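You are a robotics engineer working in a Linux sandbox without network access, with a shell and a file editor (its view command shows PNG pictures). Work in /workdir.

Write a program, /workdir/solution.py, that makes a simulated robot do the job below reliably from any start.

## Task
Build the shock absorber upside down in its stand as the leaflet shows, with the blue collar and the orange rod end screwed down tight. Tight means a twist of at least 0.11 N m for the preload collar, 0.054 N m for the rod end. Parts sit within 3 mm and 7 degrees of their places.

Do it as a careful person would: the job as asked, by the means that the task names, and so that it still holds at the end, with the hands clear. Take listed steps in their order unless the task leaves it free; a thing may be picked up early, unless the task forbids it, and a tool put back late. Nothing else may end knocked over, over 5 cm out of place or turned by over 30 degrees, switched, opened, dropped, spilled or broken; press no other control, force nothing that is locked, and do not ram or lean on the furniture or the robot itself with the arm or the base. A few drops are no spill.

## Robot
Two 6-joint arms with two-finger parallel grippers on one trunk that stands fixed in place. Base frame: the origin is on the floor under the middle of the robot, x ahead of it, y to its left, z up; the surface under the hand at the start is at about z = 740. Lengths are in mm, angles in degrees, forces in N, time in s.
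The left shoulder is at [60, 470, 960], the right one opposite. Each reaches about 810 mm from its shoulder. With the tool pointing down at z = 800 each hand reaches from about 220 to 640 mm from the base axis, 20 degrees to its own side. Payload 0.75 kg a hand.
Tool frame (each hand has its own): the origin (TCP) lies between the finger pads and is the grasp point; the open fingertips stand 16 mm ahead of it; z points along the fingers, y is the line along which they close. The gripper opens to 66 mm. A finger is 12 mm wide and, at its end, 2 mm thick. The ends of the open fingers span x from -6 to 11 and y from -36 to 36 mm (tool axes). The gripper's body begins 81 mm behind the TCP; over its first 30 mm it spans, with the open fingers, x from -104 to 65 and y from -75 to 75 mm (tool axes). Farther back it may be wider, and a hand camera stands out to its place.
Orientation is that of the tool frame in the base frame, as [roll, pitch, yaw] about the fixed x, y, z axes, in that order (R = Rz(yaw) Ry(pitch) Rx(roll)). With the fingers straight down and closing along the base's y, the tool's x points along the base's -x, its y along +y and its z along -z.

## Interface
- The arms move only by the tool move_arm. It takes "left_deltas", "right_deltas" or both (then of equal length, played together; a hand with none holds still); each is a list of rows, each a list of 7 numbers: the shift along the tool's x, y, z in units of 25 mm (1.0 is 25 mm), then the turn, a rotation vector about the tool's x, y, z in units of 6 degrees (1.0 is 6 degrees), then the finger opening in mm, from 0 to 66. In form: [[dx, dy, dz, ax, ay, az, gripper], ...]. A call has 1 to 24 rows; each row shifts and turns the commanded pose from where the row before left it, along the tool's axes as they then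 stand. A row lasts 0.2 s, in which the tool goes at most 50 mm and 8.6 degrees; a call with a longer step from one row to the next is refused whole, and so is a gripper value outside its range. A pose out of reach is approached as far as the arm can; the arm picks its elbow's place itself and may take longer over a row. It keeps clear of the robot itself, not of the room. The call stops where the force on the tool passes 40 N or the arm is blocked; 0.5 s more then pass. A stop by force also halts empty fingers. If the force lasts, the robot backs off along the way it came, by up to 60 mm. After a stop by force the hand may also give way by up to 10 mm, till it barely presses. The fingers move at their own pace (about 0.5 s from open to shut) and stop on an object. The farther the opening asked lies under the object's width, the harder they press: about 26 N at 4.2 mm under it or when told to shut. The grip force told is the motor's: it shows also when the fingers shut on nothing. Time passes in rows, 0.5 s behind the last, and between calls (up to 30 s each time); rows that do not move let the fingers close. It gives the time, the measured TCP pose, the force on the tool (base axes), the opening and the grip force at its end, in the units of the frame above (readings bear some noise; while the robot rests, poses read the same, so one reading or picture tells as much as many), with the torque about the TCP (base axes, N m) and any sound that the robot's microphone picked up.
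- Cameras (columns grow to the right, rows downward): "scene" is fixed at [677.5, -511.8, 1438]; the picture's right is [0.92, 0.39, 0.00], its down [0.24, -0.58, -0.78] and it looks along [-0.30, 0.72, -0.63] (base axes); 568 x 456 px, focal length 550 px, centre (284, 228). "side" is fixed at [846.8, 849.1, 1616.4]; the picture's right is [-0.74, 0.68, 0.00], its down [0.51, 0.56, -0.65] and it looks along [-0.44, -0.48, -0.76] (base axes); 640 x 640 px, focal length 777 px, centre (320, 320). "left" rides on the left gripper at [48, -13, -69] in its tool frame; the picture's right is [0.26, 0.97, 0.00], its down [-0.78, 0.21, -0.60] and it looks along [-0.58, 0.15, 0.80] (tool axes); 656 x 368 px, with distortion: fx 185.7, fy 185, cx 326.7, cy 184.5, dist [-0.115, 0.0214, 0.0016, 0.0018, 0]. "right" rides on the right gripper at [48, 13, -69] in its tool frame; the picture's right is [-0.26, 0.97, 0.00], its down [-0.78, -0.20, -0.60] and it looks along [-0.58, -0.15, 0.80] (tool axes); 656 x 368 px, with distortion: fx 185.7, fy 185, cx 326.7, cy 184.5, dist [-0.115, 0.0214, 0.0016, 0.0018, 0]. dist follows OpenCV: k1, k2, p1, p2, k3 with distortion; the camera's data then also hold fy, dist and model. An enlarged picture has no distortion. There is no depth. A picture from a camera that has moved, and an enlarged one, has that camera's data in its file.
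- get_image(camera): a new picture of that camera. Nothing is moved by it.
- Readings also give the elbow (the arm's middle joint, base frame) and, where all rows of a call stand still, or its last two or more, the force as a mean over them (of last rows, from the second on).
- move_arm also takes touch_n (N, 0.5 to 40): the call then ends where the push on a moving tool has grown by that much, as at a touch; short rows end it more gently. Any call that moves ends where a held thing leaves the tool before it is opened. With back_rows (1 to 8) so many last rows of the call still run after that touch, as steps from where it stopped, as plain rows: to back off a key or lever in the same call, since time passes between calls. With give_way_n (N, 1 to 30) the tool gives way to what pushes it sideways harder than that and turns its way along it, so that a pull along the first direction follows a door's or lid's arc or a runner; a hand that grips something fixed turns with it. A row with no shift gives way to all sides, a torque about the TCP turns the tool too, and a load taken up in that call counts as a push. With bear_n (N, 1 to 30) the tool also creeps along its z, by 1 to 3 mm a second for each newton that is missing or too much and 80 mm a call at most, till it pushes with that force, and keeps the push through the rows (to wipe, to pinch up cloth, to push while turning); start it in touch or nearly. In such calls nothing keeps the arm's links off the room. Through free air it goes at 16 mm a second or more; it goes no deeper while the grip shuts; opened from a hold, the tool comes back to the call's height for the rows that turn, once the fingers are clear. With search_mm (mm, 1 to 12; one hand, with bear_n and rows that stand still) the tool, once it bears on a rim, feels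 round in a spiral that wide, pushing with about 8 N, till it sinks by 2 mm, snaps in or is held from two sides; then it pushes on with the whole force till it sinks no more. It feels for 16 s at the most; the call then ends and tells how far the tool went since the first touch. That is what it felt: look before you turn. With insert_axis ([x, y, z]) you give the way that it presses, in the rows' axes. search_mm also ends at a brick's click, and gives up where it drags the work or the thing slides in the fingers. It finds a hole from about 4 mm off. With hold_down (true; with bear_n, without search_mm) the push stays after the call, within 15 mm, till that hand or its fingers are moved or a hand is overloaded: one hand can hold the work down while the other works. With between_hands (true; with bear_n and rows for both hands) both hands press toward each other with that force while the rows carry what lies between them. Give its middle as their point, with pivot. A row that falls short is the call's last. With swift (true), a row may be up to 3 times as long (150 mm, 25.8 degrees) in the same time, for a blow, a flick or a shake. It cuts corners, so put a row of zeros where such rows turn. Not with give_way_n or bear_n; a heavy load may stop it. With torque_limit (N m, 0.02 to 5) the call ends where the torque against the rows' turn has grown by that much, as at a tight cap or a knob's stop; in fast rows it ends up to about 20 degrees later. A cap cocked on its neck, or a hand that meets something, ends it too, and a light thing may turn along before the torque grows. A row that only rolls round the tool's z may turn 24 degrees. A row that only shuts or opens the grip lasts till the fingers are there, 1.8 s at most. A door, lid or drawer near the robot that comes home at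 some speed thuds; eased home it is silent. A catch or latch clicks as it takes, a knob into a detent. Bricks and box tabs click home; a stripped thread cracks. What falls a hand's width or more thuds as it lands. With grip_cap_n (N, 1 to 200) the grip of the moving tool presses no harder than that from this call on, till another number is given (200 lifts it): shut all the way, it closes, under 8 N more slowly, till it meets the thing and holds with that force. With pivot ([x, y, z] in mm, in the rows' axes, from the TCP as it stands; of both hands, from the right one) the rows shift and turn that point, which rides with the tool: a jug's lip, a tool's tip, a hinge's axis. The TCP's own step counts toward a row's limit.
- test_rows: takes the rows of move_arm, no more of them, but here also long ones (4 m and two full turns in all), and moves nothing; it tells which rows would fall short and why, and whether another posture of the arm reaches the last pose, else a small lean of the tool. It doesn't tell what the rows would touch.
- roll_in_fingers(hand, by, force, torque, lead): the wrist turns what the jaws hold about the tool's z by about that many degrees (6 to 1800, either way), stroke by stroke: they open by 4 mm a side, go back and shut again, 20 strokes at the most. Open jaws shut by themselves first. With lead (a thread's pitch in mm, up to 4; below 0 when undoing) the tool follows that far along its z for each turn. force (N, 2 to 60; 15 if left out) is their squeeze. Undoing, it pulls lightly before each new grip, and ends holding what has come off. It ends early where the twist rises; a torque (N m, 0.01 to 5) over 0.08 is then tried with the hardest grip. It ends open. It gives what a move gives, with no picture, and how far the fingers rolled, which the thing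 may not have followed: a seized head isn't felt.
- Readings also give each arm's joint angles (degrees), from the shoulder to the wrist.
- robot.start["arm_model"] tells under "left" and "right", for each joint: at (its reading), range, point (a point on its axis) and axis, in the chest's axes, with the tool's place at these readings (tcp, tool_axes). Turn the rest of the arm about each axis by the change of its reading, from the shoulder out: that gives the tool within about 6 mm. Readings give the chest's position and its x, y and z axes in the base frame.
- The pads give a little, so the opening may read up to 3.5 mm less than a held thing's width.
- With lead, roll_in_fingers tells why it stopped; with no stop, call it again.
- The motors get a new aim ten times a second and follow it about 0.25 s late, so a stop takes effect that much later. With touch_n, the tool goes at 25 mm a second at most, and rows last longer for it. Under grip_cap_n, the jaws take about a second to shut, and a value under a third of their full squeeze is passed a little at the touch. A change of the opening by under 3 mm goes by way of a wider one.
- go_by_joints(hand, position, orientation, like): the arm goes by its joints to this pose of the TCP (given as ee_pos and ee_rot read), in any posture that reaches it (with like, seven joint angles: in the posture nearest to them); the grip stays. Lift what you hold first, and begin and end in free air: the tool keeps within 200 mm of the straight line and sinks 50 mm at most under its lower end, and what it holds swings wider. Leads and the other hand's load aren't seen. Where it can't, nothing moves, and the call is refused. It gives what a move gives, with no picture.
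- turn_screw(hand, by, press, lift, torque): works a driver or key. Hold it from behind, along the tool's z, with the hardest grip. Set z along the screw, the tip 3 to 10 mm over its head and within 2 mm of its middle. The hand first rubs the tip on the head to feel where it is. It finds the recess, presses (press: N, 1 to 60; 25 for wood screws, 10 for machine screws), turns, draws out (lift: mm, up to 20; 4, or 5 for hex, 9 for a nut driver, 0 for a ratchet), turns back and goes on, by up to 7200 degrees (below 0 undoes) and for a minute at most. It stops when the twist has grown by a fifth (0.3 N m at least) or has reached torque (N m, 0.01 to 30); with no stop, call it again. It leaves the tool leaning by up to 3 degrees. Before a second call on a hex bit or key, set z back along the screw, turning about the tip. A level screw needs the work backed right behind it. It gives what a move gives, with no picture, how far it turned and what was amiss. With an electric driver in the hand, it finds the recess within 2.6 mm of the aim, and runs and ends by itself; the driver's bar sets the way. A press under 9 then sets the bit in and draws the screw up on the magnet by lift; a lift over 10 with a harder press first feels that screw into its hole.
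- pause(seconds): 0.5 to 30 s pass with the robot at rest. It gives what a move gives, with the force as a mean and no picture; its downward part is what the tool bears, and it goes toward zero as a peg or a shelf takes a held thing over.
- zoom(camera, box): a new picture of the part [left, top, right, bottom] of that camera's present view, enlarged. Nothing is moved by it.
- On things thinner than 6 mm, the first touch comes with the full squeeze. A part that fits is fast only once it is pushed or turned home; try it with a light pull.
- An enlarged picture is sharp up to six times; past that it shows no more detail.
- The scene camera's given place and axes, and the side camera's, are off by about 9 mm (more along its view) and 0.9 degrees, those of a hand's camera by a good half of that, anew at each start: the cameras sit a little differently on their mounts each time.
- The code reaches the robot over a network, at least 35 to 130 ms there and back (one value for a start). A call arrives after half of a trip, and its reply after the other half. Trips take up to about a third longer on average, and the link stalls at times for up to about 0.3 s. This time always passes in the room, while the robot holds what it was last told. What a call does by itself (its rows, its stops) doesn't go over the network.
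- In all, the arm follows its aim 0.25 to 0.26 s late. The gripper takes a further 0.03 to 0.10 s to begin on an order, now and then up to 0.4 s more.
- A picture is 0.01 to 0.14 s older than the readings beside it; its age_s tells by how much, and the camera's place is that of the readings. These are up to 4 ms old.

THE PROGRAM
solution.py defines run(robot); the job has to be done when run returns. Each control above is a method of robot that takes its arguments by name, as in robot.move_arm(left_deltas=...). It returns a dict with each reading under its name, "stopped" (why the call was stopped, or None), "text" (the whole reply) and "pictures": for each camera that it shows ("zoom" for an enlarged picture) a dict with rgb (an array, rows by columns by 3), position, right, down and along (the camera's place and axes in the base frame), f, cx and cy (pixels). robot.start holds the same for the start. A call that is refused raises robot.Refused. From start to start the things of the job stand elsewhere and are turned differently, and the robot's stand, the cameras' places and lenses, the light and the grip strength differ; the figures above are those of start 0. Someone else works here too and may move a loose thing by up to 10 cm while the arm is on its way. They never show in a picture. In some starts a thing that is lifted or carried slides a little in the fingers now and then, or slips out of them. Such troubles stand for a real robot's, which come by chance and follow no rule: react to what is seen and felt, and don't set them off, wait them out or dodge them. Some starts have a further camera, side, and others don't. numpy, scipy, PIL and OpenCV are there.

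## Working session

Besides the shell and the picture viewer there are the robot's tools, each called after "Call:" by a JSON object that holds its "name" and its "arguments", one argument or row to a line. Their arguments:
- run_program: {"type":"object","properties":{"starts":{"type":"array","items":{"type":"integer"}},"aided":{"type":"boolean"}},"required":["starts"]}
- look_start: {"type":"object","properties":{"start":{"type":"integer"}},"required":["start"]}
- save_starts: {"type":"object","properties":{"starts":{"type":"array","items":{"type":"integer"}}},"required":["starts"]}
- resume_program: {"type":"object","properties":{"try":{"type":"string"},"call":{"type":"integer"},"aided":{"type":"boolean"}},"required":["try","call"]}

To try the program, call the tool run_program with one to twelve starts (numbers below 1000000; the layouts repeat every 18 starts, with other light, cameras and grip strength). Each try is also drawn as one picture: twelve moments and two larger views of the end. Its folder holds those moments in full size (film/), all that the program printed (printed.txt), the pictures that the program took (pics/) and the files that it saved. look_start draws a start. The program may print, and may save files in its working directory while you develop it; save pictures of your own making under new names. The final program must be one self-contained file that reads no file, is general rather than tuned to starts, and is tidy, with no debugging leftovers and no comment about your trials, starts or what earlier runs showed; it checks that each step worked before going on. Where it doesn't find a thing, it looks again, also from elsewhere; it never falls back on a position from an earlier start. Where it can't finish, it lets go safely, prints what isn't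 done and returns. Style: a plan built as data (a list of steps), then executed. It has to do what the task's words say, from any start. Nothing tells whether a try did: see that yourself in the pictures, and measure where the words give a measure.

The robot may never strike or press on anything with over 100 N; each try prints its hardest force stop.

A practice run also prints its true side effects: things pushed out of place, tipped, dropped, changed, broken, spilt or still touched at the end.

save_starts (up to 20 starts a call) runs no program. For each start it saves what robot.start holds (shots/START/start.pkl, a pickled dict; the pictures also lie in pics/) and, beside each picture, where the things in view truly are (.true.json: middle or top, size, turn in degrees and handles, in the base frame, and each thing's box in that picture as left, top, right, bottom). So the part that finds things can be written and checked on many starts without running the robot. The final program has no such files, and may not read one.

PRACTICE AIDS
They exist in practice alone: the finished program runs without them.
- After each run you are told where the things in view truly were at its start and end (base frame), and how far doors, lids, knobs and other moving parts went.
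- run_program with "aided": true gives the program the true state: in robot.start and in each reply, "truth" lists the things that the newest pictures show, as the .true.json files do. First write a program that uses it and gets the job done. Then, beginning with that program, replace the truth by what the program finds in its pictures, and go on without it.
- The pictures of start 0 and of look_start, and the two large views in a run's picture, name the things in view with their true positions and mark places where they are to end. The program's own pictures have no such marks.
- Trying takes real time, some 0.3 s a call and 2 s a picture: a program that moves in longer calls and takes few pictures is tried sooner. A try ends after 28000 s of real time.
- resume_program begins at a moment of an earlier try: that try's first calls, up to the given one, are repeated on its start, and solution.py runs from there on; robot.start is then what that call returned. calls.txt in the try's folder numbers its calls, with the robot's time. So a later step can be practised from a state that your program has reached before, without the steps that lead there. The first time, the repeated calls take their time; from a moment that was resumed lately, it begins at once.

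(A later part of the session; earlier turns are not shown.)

```bash
cd /workdir; cat src/30_kin.py src/40_arm.py src/50_bench.py
```

```text
# -------------------------------------------------------------- kinematics

class Linkage:
    """An arm's geometry. Its angles: heading, upper arm, elbow, forearm roll, wrist, tool roll."""

    FLANGE = turn(Y, 90)

    def __init__(self, start, hand):
        model = start["arm_model"][hand]
        chest = np.round(start["chest position"])
        points = np.array(model["point"])
        self.shoulder = chest + points[1]
        self.upper, self.fore = norm(points[3] - points[1]), norm(points[5] - points[3])
        self.tool = norm(model["tcp"] - points[5])
        pose = shift(chest + model["tcp"])
        pose[:3, :3] = np.transpose(model["tool_axes"])
        used = [0, 1, 3, 4, 5, 6]
        zero = (self.angles(pose) - np.array(model["at"])[used]) * [0, 1, 1, 0, 1, 0]
        self.low, self.high = np.array(model["range"])[used].T + zero

    def joints(self, q):
        """The elbow's place and the tool's pose."""
        q = np.moveaxis(np.asarray(q, float), -1, 0)
        elbow = shift(self.shoulder) @ turn(Z, q[0]) @ turn(Y, q[1]) @ shift(X * self.upper)
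        wrist = elbow @ turn(Y, q[2]) @ shift(X * self.fore) @ turn(X, q[3]) @ turn(Y, q[4])
        return origin(elbow), wrist @ turn(X, q[5]) @ shift(X * self.tool) @ self.FLANGE

    def pose(self, q):
        return self.joints(q)[1]

    def angles(self, pose):
        """The angles for a pose, elbow up and wrist bent; out of reach the elbow is straight."""
        reach = origin(pose) - axis_of(pose) * self.tool - self.shoulder
        length = norm(reach)
        cosine = (length ** 2 - self.upper ** 2 - self.fore ** 2) / (2 * self.upper * self.fore)
        elbow = np.arccos(np.clip(cosine, -1, 1))
        raised = np.arctan2(self.fore * np.sin(elbow), self.upper + self.fore * np.cos(elbow))
        upper, elbow = np.degrees([-np.arcsin(reach[..., 2] / length) - raised, elbow])
        m = turn(Y, -upper - elbow) @ turn(Z, -heading(reach)) @ pose @ self.FLANGE.T
        wrist = np.degrees([np.arctan2(m[..., 1, 0], -m[..., 2, 0]), np.arccos(np.clip(m[..., 0, 0], -1, 1)),
                            np.arctan2(m[..., 0, 1], m[..., 0, 2])])
        return np.stack([heading(reach), upper, elbow, *wrist], -1)


def read_pose(reply, hand):
    pose = shift(reply[hand + "_ee_pos"])
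    pose[:3, :3] = Rotation.from_euler("xyz", reply[hand + "_ee_rot"], degrees=True).as_matrix()
    return pose


def camera_pose(picture):
    pose = shift(picture["position"])
    pose[:3, :3] = Rotation.from_matrix(np.c_[picture["right"], picture["down"], picture["along"]]).as_matrix()
    return pose


class Arm:
    """One arm: its calibration, its camera, and its motion through the play of its soft joints."""

    PLAY = np.array([0.16, 0.7, 0.45, 0.13, 0.18, 0.15])

    def __init__(self, robot, hand):
        self.robot, self.hand = robot, hand
        self.linkage = Linkage(robot.start, hand)
        self.side = np.sign(self.linkage.shoulder[1])
        self.lens = robot.start["pictures"][hand]
        self.told_mount = self.mount = inverse(read_pose(robot.start, hand)) @ camera_pose(self.lens)
        self.offsets = np.zeros(6)
        self.opening = 66.0
        self.load, self.load_pose = None, None
        self._read(robot.start)
        self.command, self.play = self.reading, np.zeros(6)

    def _read(self, reply):
        pose = read_pose(reply, self.hand)
        self.reading = self.linkage.angles(pose)
        self.gap = reply[self.hand + "_finger_gap"]
        self.twist = -float(np.dot(reply[self.hand + "_ft_torque"], axis_of(pose)))

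    @property
    def angles(self):
        return self.reading + self.offsets

    @property
    def pose(self):
        return self.linkage.pose(self.angles)

    def distance(self, points):
        """How far points lie from the shoulder, seen from above."""
        return norm((points - self.linkage.shoulder)[..., :2])

    def strain(self, angles):
        """How awkward postures are; infinite for those that the arm cannot take."""
        q = angles - self.offsets
        inside = ((q > self.linkage.low + 4) & (q < self.linkage.high - 4)).all(-1)
        _, _, elbow, forearm, wrist, roll = np.moveaxis(q, -1, 0)
        cost = 3 * ramp(elbow, 45, 22) ** 2 + ramp(wrist, 40, 20) + (forearm / 50) ** 2 + (roll / 150) ** 2
        return np.where(inside & (elbow > 21) & (wrist > 20), cost, np.inf)

    def _send(self, commands, **options):
        """Play joint commands as rows. Gives the reason if the robot stopped early."""
        poses = self.linkage.pose(np.vstack([self.command, commands]))
        steps = inverse(poses[:-1]) @ poses[1:]
        rows = np.c_[origin(steps) / 25, rotation_vector(steps) / 6, np.full(len(steps), self.opening)].round(7)
        for first in range(0, len(rows), 24):
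            reply = self.robot.move_arm(**{self.hand + "_deltas": rows[first:first + 24].tolist()}, **options)
            self._read(reply)
            self.command = commands[min(first + 24, len(rows)) - 1]
            if reply["stopped"]:
                self.command, self.play = self.reading, np.zeros(6)
                return reply["stopped"]
        return None

    def follow(self, path):
        """Move through joint angles, leading each joint by its play."""
        start, last, play, commands = self.angles, self.angles, self.play, []
        for angles in path:
            moving = abs(angles - last) > 0.04
            play = np.where(moving, np.sign(angles - last) * self.PLAY, play)
            last = np.where(moving, angles, last)
            commands.append(self.command + angles - start + play - self.play)
        stopped = self._send(commands + commands[-1:] * 2)
        if stopped:
            raise Trouble(f"the {self.hand} arm was stopped: {stopped}")
        short = abs(path[-1] - start)[:5].max() < 3
        self.play = np.clip(play + short * (path[-1] - self.angles), -self.PLAY, self.PLAY)

    def move(self, goal, step=25.0):
        """Move the tool straight to a pose."""
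        start = self.pose
        rows = max(norm(origin(goal) - origin(start)) / step, norm(rotation_vector(goal @ inverse(start))) / 6)
        self.follow(self.linkage.angles(between(start, goal, np.linspace(0, 1, int(rows) + 2)[1:])))

    def nudge(self, point, sideways, down=0.0):
        """Shift a point of the tool a little; sideways only by the joints with the least play."""
        angles = self.linkage.angles(shift(-down * Z) @ self.pose)
        fine = np.eye(6)[[0, 4]]
        rates = (carry(self.linkage.pose(angles + 0.1 * fine), point) - carry(self.linkage.pose(angles), point)) * 10
        angles = angles + np.clip(np.linalg.solve(rates[:, :2].T, sideways[:2]), -1.5, 1.5) @ fine
        self.follow(np.linspace(self.angles, angles, 3 + int(abs(down) / 4))[1:])

    def settle(self, goal, point, tolerance=1.0):
        """Correct until a point of the tool is where the pose goal has it."""
        for _ in range(8):
            error = carry(goal, point) - carry(self.pose, point)
            if abs(error[2]) > 1.2 * tolerance or norm(error[:2]) > 3 * tolerance:
                self.move(goal, 4)
            elif norm(error[:2]) > tolerance:
                self.nudge(point, error)
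            else:
                return

    def lower(self, point, line, height, step, tolerance):
        """Lower a point of the tool along the z axis of the pose line. Gives whether it got to the height."""
        pressed, waited = 0.0, 0
        for _ in range(60):
            here = carry(self.pose, point)
            error = origin(line) + axis_of(line) * (here - origin(line))[2] / axis_of(line)[2] - here
            aside = norm(error) > tolerance and waited < 5
            if pressed > 5 or (here[2] < height + 0.5 and not aside):
                break
            waited = waited + 1 if aside else 0
            down = 0.0 if aside else np.clip(here[2] - height, 1.2, step)
            self.nudge(point, error * (norm(error) > 0.4 * tolerance), down)
            pressed = max(0.0, pressed + 0.9 * down - here[2] + carry(self.pose, point)[2])
        if pressed > 1:
            self.bear(-pressed)
        return pressed <= 5

    def bear(self, depth):
        """Aim deeper by so many mm, each of which adds about a newton on what the tool rests on."""
        self._send([self.linkage.angles(shift(-depth * Z) @ self.linkage.pose(self.command))])

    def roll(self, angle, rate, **options):
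        """Turn the tool about its own axis, by rate degrees a row."""
        shares = np.linspace(0, 1, int(abs(angle) / rate) + 2)[1:]
        return self._send(self.command + np.outer(shares, np.eye(6)[5] * angle), **options)

    def grip(self, opening):
        self.opening = float(np.clip(opening, 0, 66))
        self._send([self.command])

    def holds(self):
        """Whether the shut fingers stand as wide as their load is."""
        return self.load is not None and -3.8 < self.gap - HANDLING[self.load].width(inverse(self.load_pose)) < 1.2

    def blinds(self):
        return [(self.load.shape, self.pose @ self.load_pose)] if self.load else []

    def release(self, room=20.0):
        self.load = self.load_pose = None
        self.grip(self.gap + room)

    def view(self, box):
        picture = self.robot.zoom(camera=self.hand, box=[int(edge) for edge in box])["pictures"]["zoom"]
        self.reading = self.linkage.angles(camera_pose(picture) @ inverse(self.told_mount))
        return View(picture, self.pose @ self.mount, [(fingers(self.gap), self.pose)])

    def find_mount(self):
        """Find the camera's true pose on the hand from the outlines of the fingers."""
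        sights = []
        for opening in (24, 45, 66):
            self.grip(opening)
            view = self.view((207, 90, 447, 230))
            view.camera, view.blinds = np.eye(4), []
            sights.append((view, fingers(self.gap)))
        shifts = grid(range(-18, 19, 3), range(-18, 19, 3), range(-27, 28, 3))
        tool = inverse(self.told_mount)
        tool = shift(shifts[np.argmax(sum(view.likeness(shape, tool, shifts) for view, shape in sights))]) @ tool
        tool = fit(sights, tool, np.array([8, 8, 8, 0.7, 0.7, 0.7]), tool, 3)
        self.mount = inverse(tool)
        return np.mean([view.agreement(shape, tool) for view, shape in sights]) > 0.6

    def look(self, points, margin):
        """A view that takes in these points and so many mm around them."""
        around = (np.reshape(points, (-1, 1, 3)) + margin * np.vstack([np.eye(3), -np.eye(3)])).reshape(-1, 3)
        local = carry(inverse(self.pose @ self.mount), around)
        flat = local[:, :2] / np.maximum(local[:, 2:], 0.4 * norm(local)[:, None])
        squared = (flat ** 2).sum(1, keepdims=True)
        bent = flat * (1 + self.lens["dist"][0] * squared + self.lens["dist"][1] * squared ** 2)
        pixels = bent * self.lens["f"] + [self.lens["cx"], self.lens["cy"]]
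        size = np.array(self.lens["rgb"].shape[1::-1])
        low, high = np.clip([pixels.min(0), pixels.max(0)], 0, size)
        half = np.clip((high - low) / 2, 55, 170)
        middle = np.clip((low + high) / 2, half, size - half)
        return self.view(np.r_[middle - half, middle + half])


def calibrate(sightings):
    """Set the arms' joint offsets from sightings (arm, kind, tool pose, seen pose) of things flat on the bench."""
    arms = list(dict.fromkeys(sighting[0] for sighting in sightings))
    records = [(arm, kind, arm.linkage.angles(tool) - arm.offsets, inverse(tool) @ seen)
               for arm, kind, tool, seen in sightings]

    def residuals(x, scale):
        offsets = dict(zip(arms, x.reshape(-1, 6)))
        misfits = [x / 2.5]
        for landmark in dict.fromkeys(record[1] for record in records):
            poses = np.array([arm.linkage.pose(reading + offsets[arm]) @ local
                              for arm, kind, reading, local in records if kind is landmark])
            free = np.c_[origin(poses)[:, :2], 2 * wrap(yaw_of(poses) - yaw_of(poses[0]), 180)]
            known = np.c_[(origin(poses)[:, 2] - TABLE) / 2, 1.5 * np.degrees(axis_of(poses)[:, :2])]
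            misfits.append(2 * scale * softened(np.c_[free - free.mean(0), known], scale).ravel())
        return np.concatenate(misfits)

    x = np.concatenate([arm.offsets for arm in arms])
    for scale in (30, 4, 1):
        x = least_squares(residuals, x, args=(scale,), max_nfev=15).x
    for arm, offsets in zip(arms, x.reshape(-1, 6)):
        arm.offsets = offsets


# ------------------------------------------------------ the bench, planning

def skin(shape, spacing):
    """Points spread over the sides and tops of a shape."""
    points = []
    for piece in (piece for piece in shape if not piece.flat):
        rings = piece.corners.reshape(2, -1, 3)
        sides = np.roll(rings, -1, 1) - rings

        def shares(length):
            return np.linspace(0, 1, int(length.max() / spacing) + 2)[:, None, None]

        lower, upper = ((ring + shares(norm(sides)) * side).reshape(-1, 3) for ring, side in zip(rings, sides))
        points += [upper + shares(norm(way)) * way for way in (lower - upper, upper.mean(0) - upper)]
    points = np.vstack([each.reshape(-1, 3) for each in points])
    points = points[np.argsort(-points[:, 2], kind="stable")]
    return points[np.unique(np.round(points / spacing), axis=0, return_index=True)[1]]


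def levelled(pose):
    return shift([*origin(pose)[:2], TABLE]) @ turn(Z, yaw_of(pose))


def squared_up(kind, pose):
    """A thing's pose with a slight tilt taken out, and with its own y axis level if it is round."""
    axis = axis_of(pose) * (-1 if kind.reversible and axis_of(pose)[2] < 0 else 1)
    tilt = angle_between(axis, Z)
    tilt -= wrap(tilt, 90) * (abs(wrap(tilt, 90)) < 7)
    frame = turn(Z, heading(axis)) @ turn(Y, tilt)
    if len(kind.yaws) > 1:
        frame = turn(swing(axis, axis_of(frame))) @ shift(-origin(pose)) @ pose
    return shift(kind.middle(pose)) @ frame @ shift(-Z * kind.height / 2)


def hovering(poses, height):
    """Tool poses raised, and drawn aside so that the camera sees past what the fingers hold."""
    return shift(Z * height - 22 * unit(poses[..., :3, 0] * [1, 1, 0])) @ poses


def backed(poses, distance):
    return poses @ shift(-Z * distance)


@dataclass
class Grasp:
    """A way to take a thing: place is the thing's pose, grip the tool's pose in the thing's frame."""

    cost: float
    arm: Arm = None
    place: np.ndarray = None
    grip: np.ndarray = None
    direct: bool = True         # whether it goes straight to its place, or is set down first


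class Bench:
    """What is known to be on the bench, and the search for poses that keep clear of it."""

    CELL = 5
    ROWS, COLUMNS = np.arange(180, 680, CELL), np.arange(-480, 480, CELL)
    CELLS = grid(ROWS, COLUMNS, [TABLE])
    SKINS = {kind: skin(kind.shape[kind is HOLDER:], 15 if kind is LEAFLET else 5)
             for kind in (STAND, HOLDER, LEAFLET, *PARTS)}

    def __init__(self):
        self.places = {}
        self.built = []
        self.builder = None
        self.room = np.zeros(len(self.CELLS))
        self.clutter = np.zeros((0, 3))

    def blinds(self, *but):
        return [(kind.shape, pose) for kind, pose in self.places.items() if kind in PARTS and kind not in but]

    def over(self, kind, points, margin):
        """Which points lie over a thing, or within margin of that."""
        if kind not in self.places:
            return np.zeros(points.shape[:-1], bool)
        frame = levelled(self.places[kind])
        corners = carry(inverse(frame) @ self.places[kind], kind.corners())[:, :2]
        local = carry(inverse(frame), points)[..., :2]
        return ((local > corners.min(0) - margin) & (local < corners.max(0) + margin)).all(-1)

    def floor(self, points, margin=1.5):
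        return TABLE + np.maximum(6.0 * self.over(HOLDER, points, margin), 14.0 * self.over(STAND, points, margin))

    def rested(self, kind, pose):
        """A part's pose, squared up, and set on the floor under it unless it is aslant."""
        pose = squared_up(kind, pose)
        lowest = carry(pose, kind.corners())[:, 2].min()
        floors = self.floor(kind.middle(pose) + grid((-4, 4), (-4, 4), [0]), 0)
        aslant = abs(wrap(angle_between(axis_of(pose), Z), 90)) > 1
        level = np.clip(lowest, TABLE, TABLE + 6) if aslant else floors[abs(floors - lowest).argmin()]
        return shift(Z * (level + kind.corners()[:, 2].min() * abs(axis_of(pose)[2]) - lowest)) @ pose

    def chart(self, views):
        """Map the bare bench and, with a guess at its height, whatever else lies there."""
        seen, bare, coloured = np.zeros((3, len(self.CELLS)), bool)
        for view in views:
            shown, pixels = view.shows(self.CELLS), view.project(self.CELLS)[None]
            seen |= shown
            bare |= shown & (sample(view.colour("bench"), pixels)[0] > 0.5)
            coloured |= shown & (sample(view.colour("yellow") + view.colour("blue"), pixels)[0] > 0.5)
        known = np.any([self.over(kind, self.CELLS, 10) for kind in self.places], 0)

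        def patches(cells):
            image = cells.reshape(len(self.ROWS), -1).astype(np.uint8)
            return cv2.morphologyEx(image, cv2.MORPH_OPEN, np.ones((3, 3), np.uint8))

        self.room = self.CELL * cv2.distanceTransform(1 - patches(~bare & ~known), cv2.DIST_L2, 5).ravel()
        clutter = patches(seen & ~bare & ~known)
        clutter[1::2] = clutter[:, 1::2] = 0
        clutter = clutter.ravel() > 0
        self.clutter = np.vstack([self.CELLS[clutter] + 12 * Z, self.CELLS[clutter & ~coloured] + 42 * Z])

    def clearance(self, arm, angles, opening, points, load=()):
        """How near the hand, its load (pieces in the tool's frame) and the arm come to points, up to 40 mm."""
        pieces = gripper(opening) + list(load)
        normals, offsets = np.vstack([p.normals for p in pieces]), np.concatenate([p.offsets for p in pieces])
        high = points[points[:, 2] > TABLE + 100]
        result = []
        for elbow, pose in zip(*arm.linkage.joints(angles)):
            local = (points - origin(pose)) @ pose[:3, :3]
            local = local[(local[:, 2] < (100 if load else 40)) & (norm(local[:, :2]) < 150)]
            nearest = (local @ normals.T - offsets).reshape(-1, 6).max(1).min(initial=40)
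            wrist = carry(pose, -Z * arm.linkage.tool)
            for a, b, radius in ((arm.linkage.shoulder, elbow, 45), (elbow, wrist, 35)):
                along = np.clip((high - a) @ (b - a) / norm(b - a) ** 2, 0, 1)
                nearest = (norm(high - a - np.outer(along, b - a)) - radius).min(initial=nearest)
            result.append(nearest)
        return np.array(result)

    def solids(self, *but):
        return np.vstack([np.zeros((0, 3))] + [carry(pose, self.SKINS[kind])
                                               for kind, pose in self.places.items() if kind not in but])

    def cost(self, arm, poses, opening, *but):
        """How awkward and how tight tool poses are; infinite where they are impossible."""
        angles = arm.linkage.angles(poses.reshape(-1, 4, 4))
        corners = np.vstack([piece.corners for piece in gripper(opening)])
        placed = carry(poses.reshape(-1, 4, 4), corners)
        above = placed[..., 2] - self.floor(placed) - np.where(corners[:, 2] > 0, 0, 6)
        cost = arm.strain(angles) + np.where(above.min(1) > -0.7, 2 * ramp(above.min(1), 1.2, -0.7), np.inf)
        leaflet = self.solids(*(kind for kind in self.places if kind is not LEAFLET))
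        for points, least, ample, weight in ((leaflet, 4, 35, 4), (self.solids(LEAFLET, *but), 0.3, 9, 4),
                                             (self.clutter, -np.inf, 14, 8)):
            possible = np.isfinite(cost)
            if possible.any():
                clear = self.clearance(arm, angles[possible], opening, points)
                cost[possible] += np.where(clear > least, weight * ramp(clear, ample, max(least, -6)) ** 2, np.inf)
        return cost.reshape(poses.shape[:-2])

    def route(self, arm, goal):
        """Joint angles that lead to a pose: directly where there is room, else over the top."""
        load = []
        if arm.load:
            load = [slab(0, arm.load.height, 2 * arm.load.radius, 2 * arm.load.radius, at=arm.load_pose)]

        def raised(pose, height):
            pose = shift(Z * max(0, height - origin(pose)[2])) @ pose
            reach = carry(pose, -Z * arm.linkage.tool) - arm.linkage.shoulder
            excess = norm(reach[:2]) - np.sqrt(590 ** 2 - reach[2] ** 2)
            return shift(-unit(reach * [1, 1, 0]) * max(0, excess)) @ pose

        heights = np.arange(min(origin(arm.pose)[2], origin(goal)[2]) + 30, 1130, 30)
        detours = [[]] + [[raised(arm.pose, height), raised(goal, height)] for height in heights]
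        points, routes = np.vstack([self.solids(), self.clutter + 20 * Z]), []
        for detour in detours:
            stops = np.vstack([arm.angles, arm.linkage.angles(np.array(detour + [goal]))])
            path = np.vstack([np.linspace(a, b, int(abs(b - a) @ [0.3, 0.3, 0.2, 0.15, 0.15, 0.15]) + 2)[1:]
                              for a, b in zip(stops, stops[1:])])
            both = np.linspace(np.vstack([arm.angles, path[:-1]]), path, 4, axis=1).reshape(-1, 6)
            lowest = carry(arm.linkage.pose(both), np.vstack([p.corners for p in gripper(arm.gap) + load]))
            clear = np.minimum(self.clearance(arm, both, arm.gap, points, load), lowest[..., 2].min(1) - TABLE - 6)
            if clear.min() >= min(22, clear[0] - 2, clear[-1] - 2):
                return path
            routes.append((clear.min(), path))
        clear, path = max(routes, key=lambda route: route[0])
        if clear < 2:
            raise Trouble(f"there is no free way for the {arm.hand} arm")
        return path

    def seated(self, kind):
        """The pose that a part has in its place."""
        if kind is BODY or BODY not in self.built:
            return self.places[STAND] @ shift(Z * HANDLING[kind].level)
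        return self.places[BODY] @ shift(Z * (HANDLING[kind].level - HANDLING[BODY].level))

    def way_in(self, kind):
        """How far over its place a part meets the slot or the tip of the shaft."""
        return (STAND.height if kind is BODY else HANDLING[BODY].level + BODY.height) - HANDLING[kind].level

    def mounting_costs(self, arm, kind, grips):
        """The turns in which a part can go to its place, and the cost of each with each grip."""
        handling = HANDLING[kind]
        targets = self.seated(kind) @ turn(Z, np.arange(0, 360, 180 if kind is BODY else 15))
        down = shift(Z * handling.thread) @ targets[:, None] @ grips
        entry = shift(Z * (self.way_in(kind) + 10)) @ targets[:, None] @ grips
        stages = [down, entry, hovering(entry, 8)]
        if kind is ROD_END:
            stages += [down @ turn(Z, angle) for angle in (30, 60, 90)]
        return targets, np.max([self.cost(arm, stage, max(handling.widths) + 14, kind) for stage in stages], 0)

    def resting_costs(self, arm, kind, grips):
        """Upright poses on the bare bench within the builder's reach, and the cost of each with each grip."""
        usable = (self.room >= 20) & (self.builder.distance(self.CELLS) < 572)
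        cells, room = self.CELLS[usable], self.room[usable]
        for margin in range(60, 15, -10):
            for other in (other for other in self.places if other is not kind):
                taken = self.over(other, cells, margin + (60 if other is LEAFLET else -5 if other is HOLDER else 5))
                room = np.where(taken, np.minimum(room, margin - 10), room)
        scores = (6 * ramp(room, 55, 10) ** 2 + 2 * ramp(self.builder.distance(cells), 520, 572) ** 2
                  + 4 * ramp(arm.distance(cells), 540, 720) + norm(cells - origin(self.places.get(kind, arm.pose))) / 200)
        scores[room < 20] = np.inf
        spots = []
        while len(spots) < 4 and np.isfinite(scores).any():
            spots.append((cells[scores.argmin()], scores.min()))
            scores[norm(cells - spots[-1][0]) < 50] = np.inf
        if not spots:
            raise Trouble(f"there is no room to set the {kind.name} down")
        tilts = np.arange(-HANDLING[kind].rights, HANDLING[kind].rights + 1, 10)
        ways = list(product(spots, range(0, 360, 30), tilts))
        targets = np.array([shift(spot + Z * kind.radius * np.sin(np.radians(abs(tilt))))
                            @ turn(Z, yaw) @ turn(grips[0, :3, 1], tilt) for (spot, _), yaw, tilt in ways])
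        extra = np.array([score + abs(tilt) / 4 for (_, score), _, tilt in ways])
        down = targets[:, None] @ grips
        above = arm.strain(arm.linkage.angles(hovering(down, 50)))
        return targets, np.maximum(self.cost(arm, down, max(HANDLING[kind].widths) + 14, kind), above) + extra[:, None]

    def grasp(self, arm, kind, placing_costs, most_lean):
        """The cheapest way for an arm to take a thing, counting what it then costs to put it down."""
        handling, place = HANDLING[kind], squared_up(kind, self.places[kind])
        ends = [place]
        if kind.reversible and axis_of(place)[2] < 0.5:
            ends.append(place @ shift(Z * kind.height) @ DOWN)
        best = Grasp(np.inf)
        leans = sorted(np.arange(-most_lean, most_lean + 1, 10), key=abs)
        for lean, shallower, end in product(leans, (0, 2, 4), ends):
            extra = (lean / 18) ** 2 + 0.6 * shallower
            if extra >= best.cost:
                continue
            grips = handling.grips(lean, shallower)
            tools = end @ grips
            stages = (tools, backed(tools, 25), backed(tools, 90), shift(Z * 35) @ tools)
            costs = np.max([self.cost(arm, stage, max(handling.widths) + 14, kind) for stage in stages], 0)
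            costs += extra + (np.degrees(tools[:, 2, 1]) / 7) ** 2 + (handling.width(grips) - handling.widths[1]) / 2
            if costs.min() < best.cost:
                costs += placing_costs(arm, kind, grips if kind is BODY else grips[:1])[1].min(0)
            if costs.min() < best.cost:
                best = Grasp(costs.min(), arm, end, grips[costs.argmin()])
        return best

    def rolling_costs(self, kind, place):
        """The builder's upright grips on a threaded part, from its first tool roll to its last, and their costs."""
        tool = shift(carry(place, Z * HANDLING[kind].hold) + Z * HANDLING[kind].pad()[2]) @ turn(Z, yaw_of(place)) @ DOWN
        roll = self.builder.linkage.angles(tool)[5] - self.builder.offsets[5]
        tools = tool @ turn(Z, np.arange(np.ceil(-16.2 - roll / 10), 17 - roll / 10) * 10)
        return tools, self.cost(self.builder, tools, max(HANDLING[kind].widths) + 14, STAND, *PARTS)

    def stroke(self, kind):
        """The tool's pose at the start of the longest free stroke on a threaded part, and the stroke's angle."""
        tools, costs = self.rolling_costs(kind, self.places[kind])
        free = np.r_[costs < costs.min() + 3, False]
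        lengths = np.array([10 * (free[first:].argmin() - 1) for first in range(len(tools))])
        if len(kind.yaws) > 1:
            lengths[abs(wrap(yaw_of(tools) - yaw_of(self.places[kind]), 180)) > 5] = 0
        if lengths.max() < 20:
            raise Trouble(f"there is no room to turn the {kind.name}")
        return tools[lengths.argmax()], lengths.max()

    def better_stand(self):
        """The place, at most 40 mm from where the stand is, at which the builder has room and reach to screw."""
        stand = self.places[STAND]
        others = np.vstack([self.solids(STAND), self.clutter, carry(self.places[HOLDER], skin(HOLDER.shape, 10))])
        others = others[others[:, 2] < TABLE + 20]

        def cost(way):
            place = shift(way) @ stand
            room = norm(np.maximum(abs(carry(inverse(place), others)[:, :2]) - [44, 32], 0)).min() - 4
            rolling = [np.minimum(self.rolling_costs(kind, place @ shift(Z * HANDLING[kind].level))[1], 10).mean()
                       for kind in (COLLAR, ROD_END)]
            return sum(rolling) + (3.5 + 6 * ramp(room, 10, 0) if way.any() else 0)

        ways = [np.zeros(3)]
        if cost(ways[0]) > 3.5:
            ways += list(carry(turn(Z, np.arange(0, 360, 15)), X * 39))
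        return shift(min(ways, key=cost)) @ stand
```

```bash
cd /workdir; cat src/60_job.py
```

```text
# --------------------------------------------------------------------- job

# Where a hand looks out from, above everything on the bench: x, y to its own side, lean, and yaw to that side.
LOOKOUTS = ((300, 150, 0, -15), (380, 110, 5, -15), (430, 130, 15, -15))
TURNED_LOOKOUTS = ((400, 60, 0, 40), (440, 170, 0, -100))
FAR_LOOKOUTS = ((260, 330, 0, 0), (450, 330, 10, 0), (500, 220, 25, -30), (440, 170, 0, 150))
PARKED = (295, 380, 0, -25)
TILES = ((137, 0, 347, 180), (307, 0, 517, 180))
WIDE = (137, 0, 517, 210)
NEARBY = grid(range(-8, 9), range(-8, 9), [0]) * 1.5
SEEN, CLEARLY_SEEN = 0.35, 0.55


def lookout(arm, x, y, lean, yaw, height=1045):
    return shift([x, arm.side * y, height]) @ turn(Z, arm.side * yaw) @ turn(Y, -lean) @ DOWN


class Job:
    def __init__(self, robot):
        self.arms = [Arm(robot, hand) for hand in ("left", "right")]
        self.bench = Bench()
        self.places = self.bench.places

    # ---- moving about

    def travel(self, arm, goal):
        """Take an arm to a pose, with the other one out of the way."""
        for other in self.arms:
            if other is not arm:
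                self.park(other)
        arm.follow(self.bench.route(arm, goal))

    def park(self, arm):
        goal = lookout(arm, *PARKED, height=1090)
        if norm(origin(arm.pose) - origin(goal)) > 30:
            arm.follow(self.bench.route(arm, goal))

    def raise_hands(self):
        for arm in self.arms:
            arm.move(shift(Z * max(0, 1060 - origin(arm.pose)[2])) @ arm.pose)

    def withdraw(self):
        for arm in self.arms:
            self.park(arm)

    # ---- looking

    def calibrate(self):
        sightings = []
        for arm in self.arms:
            mounted, before = False, len(sightings)
            for where in LOOKOUTS[::-1] + TURNED_LOOKOUTS:
                self.travel(arm, lookout(arm, *where))
                mounted = mounted or arm.find_mount()
                wide = arm.view(WIDE)
                for kind in (STAND, HOLDER) if mounted else ():
                    sure, pose = spot(wide, kind)
                    if sure > SEEN:
                        view = arm.look(carry(pose, kind.corners()), 8)
                        sure, pose = refine(view, kind, [pose], np.array([10, 10, 10, 4, 4, 4]))
                    if sure > CLEARLY_SEEN:
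                        sightings.append((arm, kind, arm.pose, pose))
            if len(sightings) < before + 3:
                raise Trouble(f"the {arm.hand} camera saw too little of the stand and the holder")
        calibrate(sightings)

    def survey(self, *wanted):
        """Find all loose things; where a wanted one is missing, look from farther afield too."""
        loose = [kind for kind in (STAND, HOLDER, LEAFLET, BODY, SPRING, COLLAR, ROD_END, SEAT, BUMP_STOP)
                 if kind not in self.bench.built and (kind in PARTS or not self.bench.built)]
        views = []
        for lookouts in (LOOKOUTS, TURNED_LOOKOUTS + FAR_LOOKOUTS):
            for arm in sorted(self.arms, key=lambda arm: abs(origin(arm.pose)[1])):
                arm.opening = 66
                for where in lookouts:
                    self.travel(arm, lookout(arm, *where))
                    views += [arm.view(box) for box in TILES]
            for kind in loose:
                self.places.pop(kind, None)
            missing = [kind for kind in loose if not self.recognise(kind, views) and kind in (wanted or loose)]
            if not missing:
                break
        self.bench.chart([view.behind(self.bench.blinds()) for view in views])
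        if missing:
            raise Trouble("cannot find the " + ", ".join(kind.name for kind in missing))
        self.bench.builder = min(self.arms, key=lambda arm: arm.distance(origin(self.places[STAND])))

    def recognise(self, kind, views):
        """Note where a thing shows best in these views. Gives whether it shows at all."""
        def allowed(point):
            return 150 < point[0] < 750 and not (kind is COLLAR and self.bench.over(STAND, point, -22))

        sure, pose = max((spot(view.behind(self.bench.blinds(kind) if kind in PARTS else []), kind, allowed)
                          for view in views), key=lambda found: found[0])
        if sure > SEEN:
            self.places[kind] = self.bench.rested(kind, pose) if kind in PARTS else levelled(pose)
        return sure > SEEN

    def examine(self, arm, kind, any_way_up=False):
        """Measure a loose thing from close by. Gives how far it is from where it was thought to be."""
        old = self.places[kind]
        view = arm.look(carry(old, kind.corners()), 14).behind(self.bench.blinds(kind))
        guesses, spread = [old], np.array([5, 5, 0.3, 0.3, 0.3, 8])
        if any_way_up:
            middle = kind.middle(old)
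            guesses += [shift([*middle[:2], self.bench.floor(middle)]) @ pose for pose in kind.attitudes(True)]
        if any_way_up or angle_between(axis_of(old), Z) > 5:
            spread = np.array([5, 5, 1, 5, 5, 15])
        sure, pose = refine(view, kind, guesses, spread, shifts=NEARBY)
        if sure > SEEN:
            self.places[kind] = self.bench.rested(kind, pose) if any_way_up else pose
            return norm(kind.middle(pose) - kind.middle(old))
        if not self.recognise(kind, [arm.view(WIDE)]):
            if kind in PARTS:
                del self.places[kind]
            raise Trouble(f"the {kind.name} is not where it was")
        return np.inf

    def examine_stand(self, arm):
        """Measure the stand, and the shock in it, as this arm sees them from where it is."""
        old = levelled(self.places[STAND])
        for reach in (10, 110):
            view = arm.look(carry(old, STAND.corners()), reach)
            guess = old if reach == 10 else spot(view, STAND)[1]
            sure, pose = refine(view.behind(self.bench.blinds() + arm.blinds()), STAND, [] if guess is None else [guess],
                                np.array([5, 5, 3, 0.03, 0.03, 10]), 4, NEARBY)
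            if sure > SEEN:
                break
        else:
            raise Trouble("the stand is not where it was")
        moved = pose @ inverse(self.places[STAND])
        for kind in (STAND, *self.bench.built):
            self.places[kind] = moved @ self.places[kind]

    def examine_shaft(self, arm):
        """Measure how the body leans in its slot."""
        body = self.bench.seated(BODY)
        view = arm.look(carry(body, BODY.corners()), 8).behind(self.bench.blinds(BODY) + arm.blinds())
        self.places[BODY] = fit([(view, BODY.shape[1:])], body, np.array([0.1, 0.1, 0.1, 0.2, 0.2, 0]), body, 1.5)

    def examine_load(self, arm):
        """Measure how the held part sits in the fingers."""
        kind = arm.load
        if not arm.holds():
            raise Trouble(f"the {kind.name} has slipped from the fingers")
        view = arm.look(carry(arm.pose @ arm.load_pose, kind.corners()), 6)
        held, pad = arm.pose @ arm.load_pose, carry(arm.pose, HANDLING[kind].pad())
        slides = grid(range(-5, 6), [0], range(-5, 6)) @ arm.pose[:3, :3].T
        spread = np.array([2, 0.1, 2, 0.1, 3, 0.1])
        sure, pose = refine(view, kind, [held], spread, 1.5, axes=arm.pose)
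        if sure < CLEARLY_SEEN:
            guesses = [turned_about(held, pad, arm.pose[:3, 1] * angle) for angle in range(-30, 31, 10)]
            sure, pose = max((sure + 0.05, pose), refine(view, kind, guesses, spread, 2, slides, arm.pose),
                             key=lambda found: found[0])
        if sure > 0.2:
            arm.load_pose = inverse(arm.pose) @ pose

    def examine_mounted(self, arm, kind):
        """Measure a part on the shock. Gives its height over its place, or None if it is not there."""
        seated = self.bench.seated(kind)
        view = arm.look(carry(seated, kind.corners()), 10).behind(self.bench.blinds(kind))
        if kind is BODY:
            view.blinds.append((STAND.shape, self.places[STAND]))
        guesses = [seated @ shift(Z * height) @ turn(Z, yaw)
                   for height in (0, 3) for yaw in (kind.yaws if kind is ROD_END else [0])]
        sure, pose = refine(view, kind, guesses, np.array([0.5, 0.5, 2, 0.5, 0.5, 15 * (kind is ROD_END)]))
        off = origin(inverse(seated) @ pose)
        if sure < SEEN or norm(off[:2]) > 4:
            return None
        self.places[kind] = pose
        return off[2]

    # ---- taking and putting

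    def choose_grasp(self, kind):
        """Take a part straight to its place where that is easy; else have either arm set it down handier first."""
        bench = self.bench
        if kind is STAND:
            return bench.grasp(bench.builder, kind, lambda *_: (None, np.zeros(1)), HANDLING[kind].lean)
        grasps = [bench.grasp(arm, kind, bench.mounting_costs, HANDLING[kind].lean)
                  for arm in (self.arms if kind is BODY else [bench.builder])]
        if kind is not BODY and grasps[0].cost > 8:
            for arm in self.arms:
                grasp = bench.grasp(arm, kind, bench.resting_costs, 60)
                grasps.append(replace(grasp, cost=grasp.cost + 8, direct=False))
        return min(grasps, key=lambda grasp: grasp.cost)

    def approach(self, kind):
        """Bring open fingers close over a thing that has been seen twice in the same place."""
        examined = False
        for _ in range(8):
            grasp = self.choose_grasp(kind)
            if grasp.arm is None:
                raise Trouble(f"no hand can get at the {kind.name}")
            arm, self.places[kind] = grasp.arm, grasp.place
            arm.opening = float(HANDLING[kind].width(grasp.grip)) + 14
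            self.travel(arm, backed(grasp.place @ grasp.grip, 90))
            if not examined:
                examined = self.examine(arm, kind, kind not in (STAND, BODY)) < 15
                if kind is BODY:
                    self.align_with_holder(arm)
                continue
            arm.move(backed(grasp.place @ grasp.grip, 28))
            examined = self.examine(arm, kind) < 5
            if examined:
                return grasp
        raise Trouble(f"the {kind.name} does not stay put")

    def align_with_holder(self, arm):
        """A body standing in the holder hides its tab, which lies along the holder."""
        if axis_of(self.places[BODY])[2] > 0.9:
            self.examine(arm, HOLDER)
            self.places[BODY] = shift(origin(self.places[BODY])) @ turn(Z, yaw_of(self.places[HOLDER]))

    def take(self, kind):
        """Grip a thing where it lies."""
        grasp = self.approach(kind)
        arm, pad = grasp.arm, HANDLING[kind].pad()

        def goal():
            place = self.places[kind]
            if len(kind.yaws) == 1:
                place = shift(kind.middle(place) - kind.middle(grasp.place)) @ grasp.place
            return place @ grasp.grip

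        arm.settle(backed(goal(), 18), pad, 2)
        arm.move(backed(goal(), 5), 6)
        arm.settle(goal(), pad)
        if self.examine(arm, kind) > 4:
            raise Trouble(f"the {kind.name} has moved")
        arm.settle(goal(), pad)
        held = inverse(arm.pose) @ goal() @ inverse(grasp.grip)
        held[1, 3] = inverse(grasp.grip)[1, 3]
        arm.grip(0)
        arm.load, arm.load_pose = kind, held
        if not arm.holds():
            raise Trouble(f"the fingers missed the {kind.name}")
        return grasp

    def lift(self, arm):
        kind = arm.load
        start, foot = arm.pose, origin(arm.load_pose)
        del self.places[kind]
        for height in (6, 12, 18) if kind is BODY else ():
            arm.nudge(foot, carry(start, foot) - carry(arm.pose, foot), (origin(arm.pose) - origin(start))[2] - height)
        arm.move(shift(Z * 35) @ start, 10)
        self.examine_load(arm)

    def set_down(self, arm):
        """Stand the held part upright on a bare spot."""
        kind = arm.load
        for _ in range(2):
            targets, costs = self.bench.resting_costs(arm, kind, inverse(arm.load_pose)[None])
            if not np.isfinite(costs.min()):
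                raise Trouble(f"the {kind.name} cannot be set down as it is held")
            target, before = targets[costs.argmin()], arm.load_pose
            self.travel(arm, shift(Z * 30) @ target @ inverse(arm.load_pose))
            self.examine_load(arm)
            if angle_between(axis_of(before), axis_of(arm.load_pose)) < 5:
                break
        arm.move(shift(Z * 12) @ target @ inverse(arm.load_pose), 8)
        arm.lower(origin(arm.load_pose), shift(origin(target)), origin(target)[2] - 0.5, 3, 5)
        arm.release(14)
        self.places[kind] = levelled(target)
        arm.move(backed(arm.pose, 50), 12)

    def insert(self, arm):
        """Lower the held part into its place and let go of it there."""
        kind, handling = arm.load, HANDLING[arm.load]
        way_in = self.bench.way_in(kind)

        def tool_at(height):
            return self.bench.seated(kind) @ shift(Z * height) @ spin @ inverse(arm.load_pose)

        def lower(height, step, tolerance):
            line = self.bench.seated(kind) @ shift(aside)
            return arm.lower(origin(arm.load_pose), line, origin(line)[2] + height, step, tolerance)

        for aside in [np.zeros(3)] * 2 + list(carry(turn(Z, [0, 180, 90, 270]), X * 1.5)):
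            targets, costs = self.bench.mounting_costs(arm, kind, inverse(arm.load_pose)[None])
            if not np.isfinite(costs.min()):
                break
            spin = inverse(self.bench.seated(kind)) @ targets[costs.argmin()]
            self.travel(arm, hovering(tool_at(way_in), 18))
            self.examine_stand(arm)
            if kind is not BODY:
                self.examine_shaft(arm)
            self.examine_load(arm)
            arm.move(tool_at(way_in + 12), 8)
            lower(way_in + 4, 4, 1.5)
            self.examine_load(arm)
            if lower(way_in - 4, 2.5, 0.6) and lower(handling.thread + 6, 6, 1.5):
                lower(handling.thread, 3, 1.0)
            height = carry(inverse(self.bench.seated(kind)) @ arm.pose, origin(arm.load_pose))[2]
            if height < handling.thread + 2:
                if kind is ROD_END:
                    arm.bear(3)
                    arm.roll(90, 12)
                    arm.bear(-3)
                above = hovering(tool_at(way_in), 18)
                arm.release()
                self.places[kind] = self.bench.seated(kind)
                arm.move(backed(arm.pose, 30), 10)
                self.travel(arm, shift(Z * 40 * (kind is BODY)) @ above)
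                return
            arm.move(tool_at(way_in + 12), 8)
        raise Trouble(f"the {kind.name} does not go into its place")

    # ---- the steps

    def position_stand(self):
        """Slide the stand a little if the builder lacks the reach or the room to screw where it is."""
        goal = self.bench.better_stand()
        if norm(origin(goal) - origin(self.places[STAND])) > 10:
            arm = self.take(STAND).arm
            tool = shift((origin(goal) - origin(self.places[STAND])) * [1, 1, 0]) @ arm.pose
            arm.move(tool, 5)
            arm.settle(tool, HANDLING[STAND].pad(), 1.5)
            self.places[STAND] = levelled(arm.pose @ arm.load_pose)
            arm.release(30)
            arm.move(backed(tool, 80), 12)
            self.examine_stand(arm)

    def mount(self, kind):
        """Bring a part to its place on the shock and see that it is there."""
        for _ in range(4):
            holding = [arm for arm in self.arms if arm.load is kind]
            if holding:
                break
            if kind not in self.places:
                self.survey(kind)
            grasp = self.take(kind)
            self.lift(grasp.arm)
            if not grasp.direct:
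                self.set_down(grasp.arm)
        else:
            raise Trouble(f"the {kind.name} cannot be brought within reach")
        self.insert(holding[0])
        self.examine_stand(holding[0])
        height = self.examine_mounted(holding[0], kind)
        if height is None or height > HANDLING[kind].thread + 3:
            print("DOUBT", kind.name, height)
        self.bench.built.append(kind)

    def tighten(self, kind):
        """Screw a part down, stroke by stroke, until it is so tight that it begins to take the stand along."""
        arm, handling = self.bench.builder, HANDLING[kind]
        middle = handling.pad() * Z
        arm.opening = max(handling.widths) + 14
        self.travel(arm, backed(self.bench.stroke(kind)[0], self.bench.way_in(kind) + 20))
        self.examine_stand(arm)
        self.examine_mounted(arm, kind)
        arm.move(backed(self.bench.stroke(kind)[0], 12), 15)
        turned, tight = 0.0, False
        while not tight:
            if turned > 360 * (handling.thread / handling.pitch + 3):
                raise Trouble(f"the {kind.name} turns without getting tight")
            tool, length = self.bench.stroke(kind)
            arm.roll(arm.linkage.angles(tool)[5] - arm.angles[5] - 4, 20)
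            arm.roll(4, 4)
            idle = arm.twist
            self.examine_stand(arm)
            if self.examine_mounted(arm, kind) is None:
                print("DOUBT", kind.name)
            tools = self.bench.rolling_costs(kind, self.places[kind])[0]
            arm.settle(shift(origin(tools[0]) - origin(tool)) @ tool, middle, 0.8)
            arm.grip(0)
            if not -3.8 < arm.gap - min(handling.widths) < 1.2:
                raise Trouble(f"the fingers missed the {kind.name}")
            arm.bear(2)
            first = arm.angles[5]
            tight = self.wind(arm, kind, first + length, idle)
            turned += arm.angles[5] - first
            self.places[kind] = self.places[kind] @ turn(Z, yaw_of(arm.pose) - yaw_of(self.places[kind]))
            arm.bear(-2)
            arm.grip(max(handling.widths) + 14)
        arm.move(backed(arm.pose, self.bench.way_in(kind) + 20), 15)

    def wind(self, arm, kind, last, idle):
        """Turn the gripped part up to the tool roll last. Gives whether it has become tight."""
        yaw, stiff = yaw_of(self.places[STAND]), False
        while arm.angles[5] < last - 3:
            stopped = arm.roll(min(6 if stiff else 20, last - arm.angles[5]), 11, torque_limit=0.15)
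            stiff = bool(stopped) or arm.twist - idle > 0.07
            if stiff or arm.angles[5] >= last - 3:
                self.examine_stand(arm)
                if wrap(yaw - yaw_of(self.places[STAND])) > 1.5 or arm.twist - idle > 0.4:
                    return True
        return False

    def recover(self):
        """After a trouble, open fingers that no longer hold what they should."""
        for arm in self.arms:
            if arm.opening == 0 and not arm.holds():
                arm.release(30)


@dataclass(frozen=True)
class Step:
    what: str
    action: object
    arguments: tuple = ()
    tries: int = 5


PLAN = [
    Step("raise the hands", Job.raise_hands),
    Step("calibrate cameras and arms", Job.calibrate, tries=2),
    Step("find the things", Job.survey, tries=2),
    Step("bring the stand within reach", Job.position_stand),
    Step("put the shock body into the stand", Job.mount, (BODY,)),
    Step("put the preload collar on", Job.mount, (COLLAR,)),
    Step("screw the preload collar tight", Job.tighten, (COLLAR,)),
    Step("put the bump stop on", Job.mount, (BUMP_STOP,)),
    Step("put the coil spring on", Job.mount, (SPRING,)),
    Step("put the spring seat on", Job.mount, (SEAT,)),
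    Step("put the rod end on", Job.mount, (ROD_END,)),
    Step("screw the rod end tight", Job.tighten, (ROD_END,)),
    Step("take the hands clear", Job.withdraw),
]


def perform(job, step):
    for _ in range(step.tries):
        try:
            step.action(job, *step.arguments)
            return True
        except Trouble as trouble:
            print(f"{step.what}: {trouble}")
            job.recover()
    return False


def run(robot):
    job = Job(robot)
    for number, step in enumerate(PLAN):
        if not perform(job, step):
            print("Not done: " + "; ".join(step.what for step in PLAN[number:]))
            return
    print("The shock absorber is built.")
```

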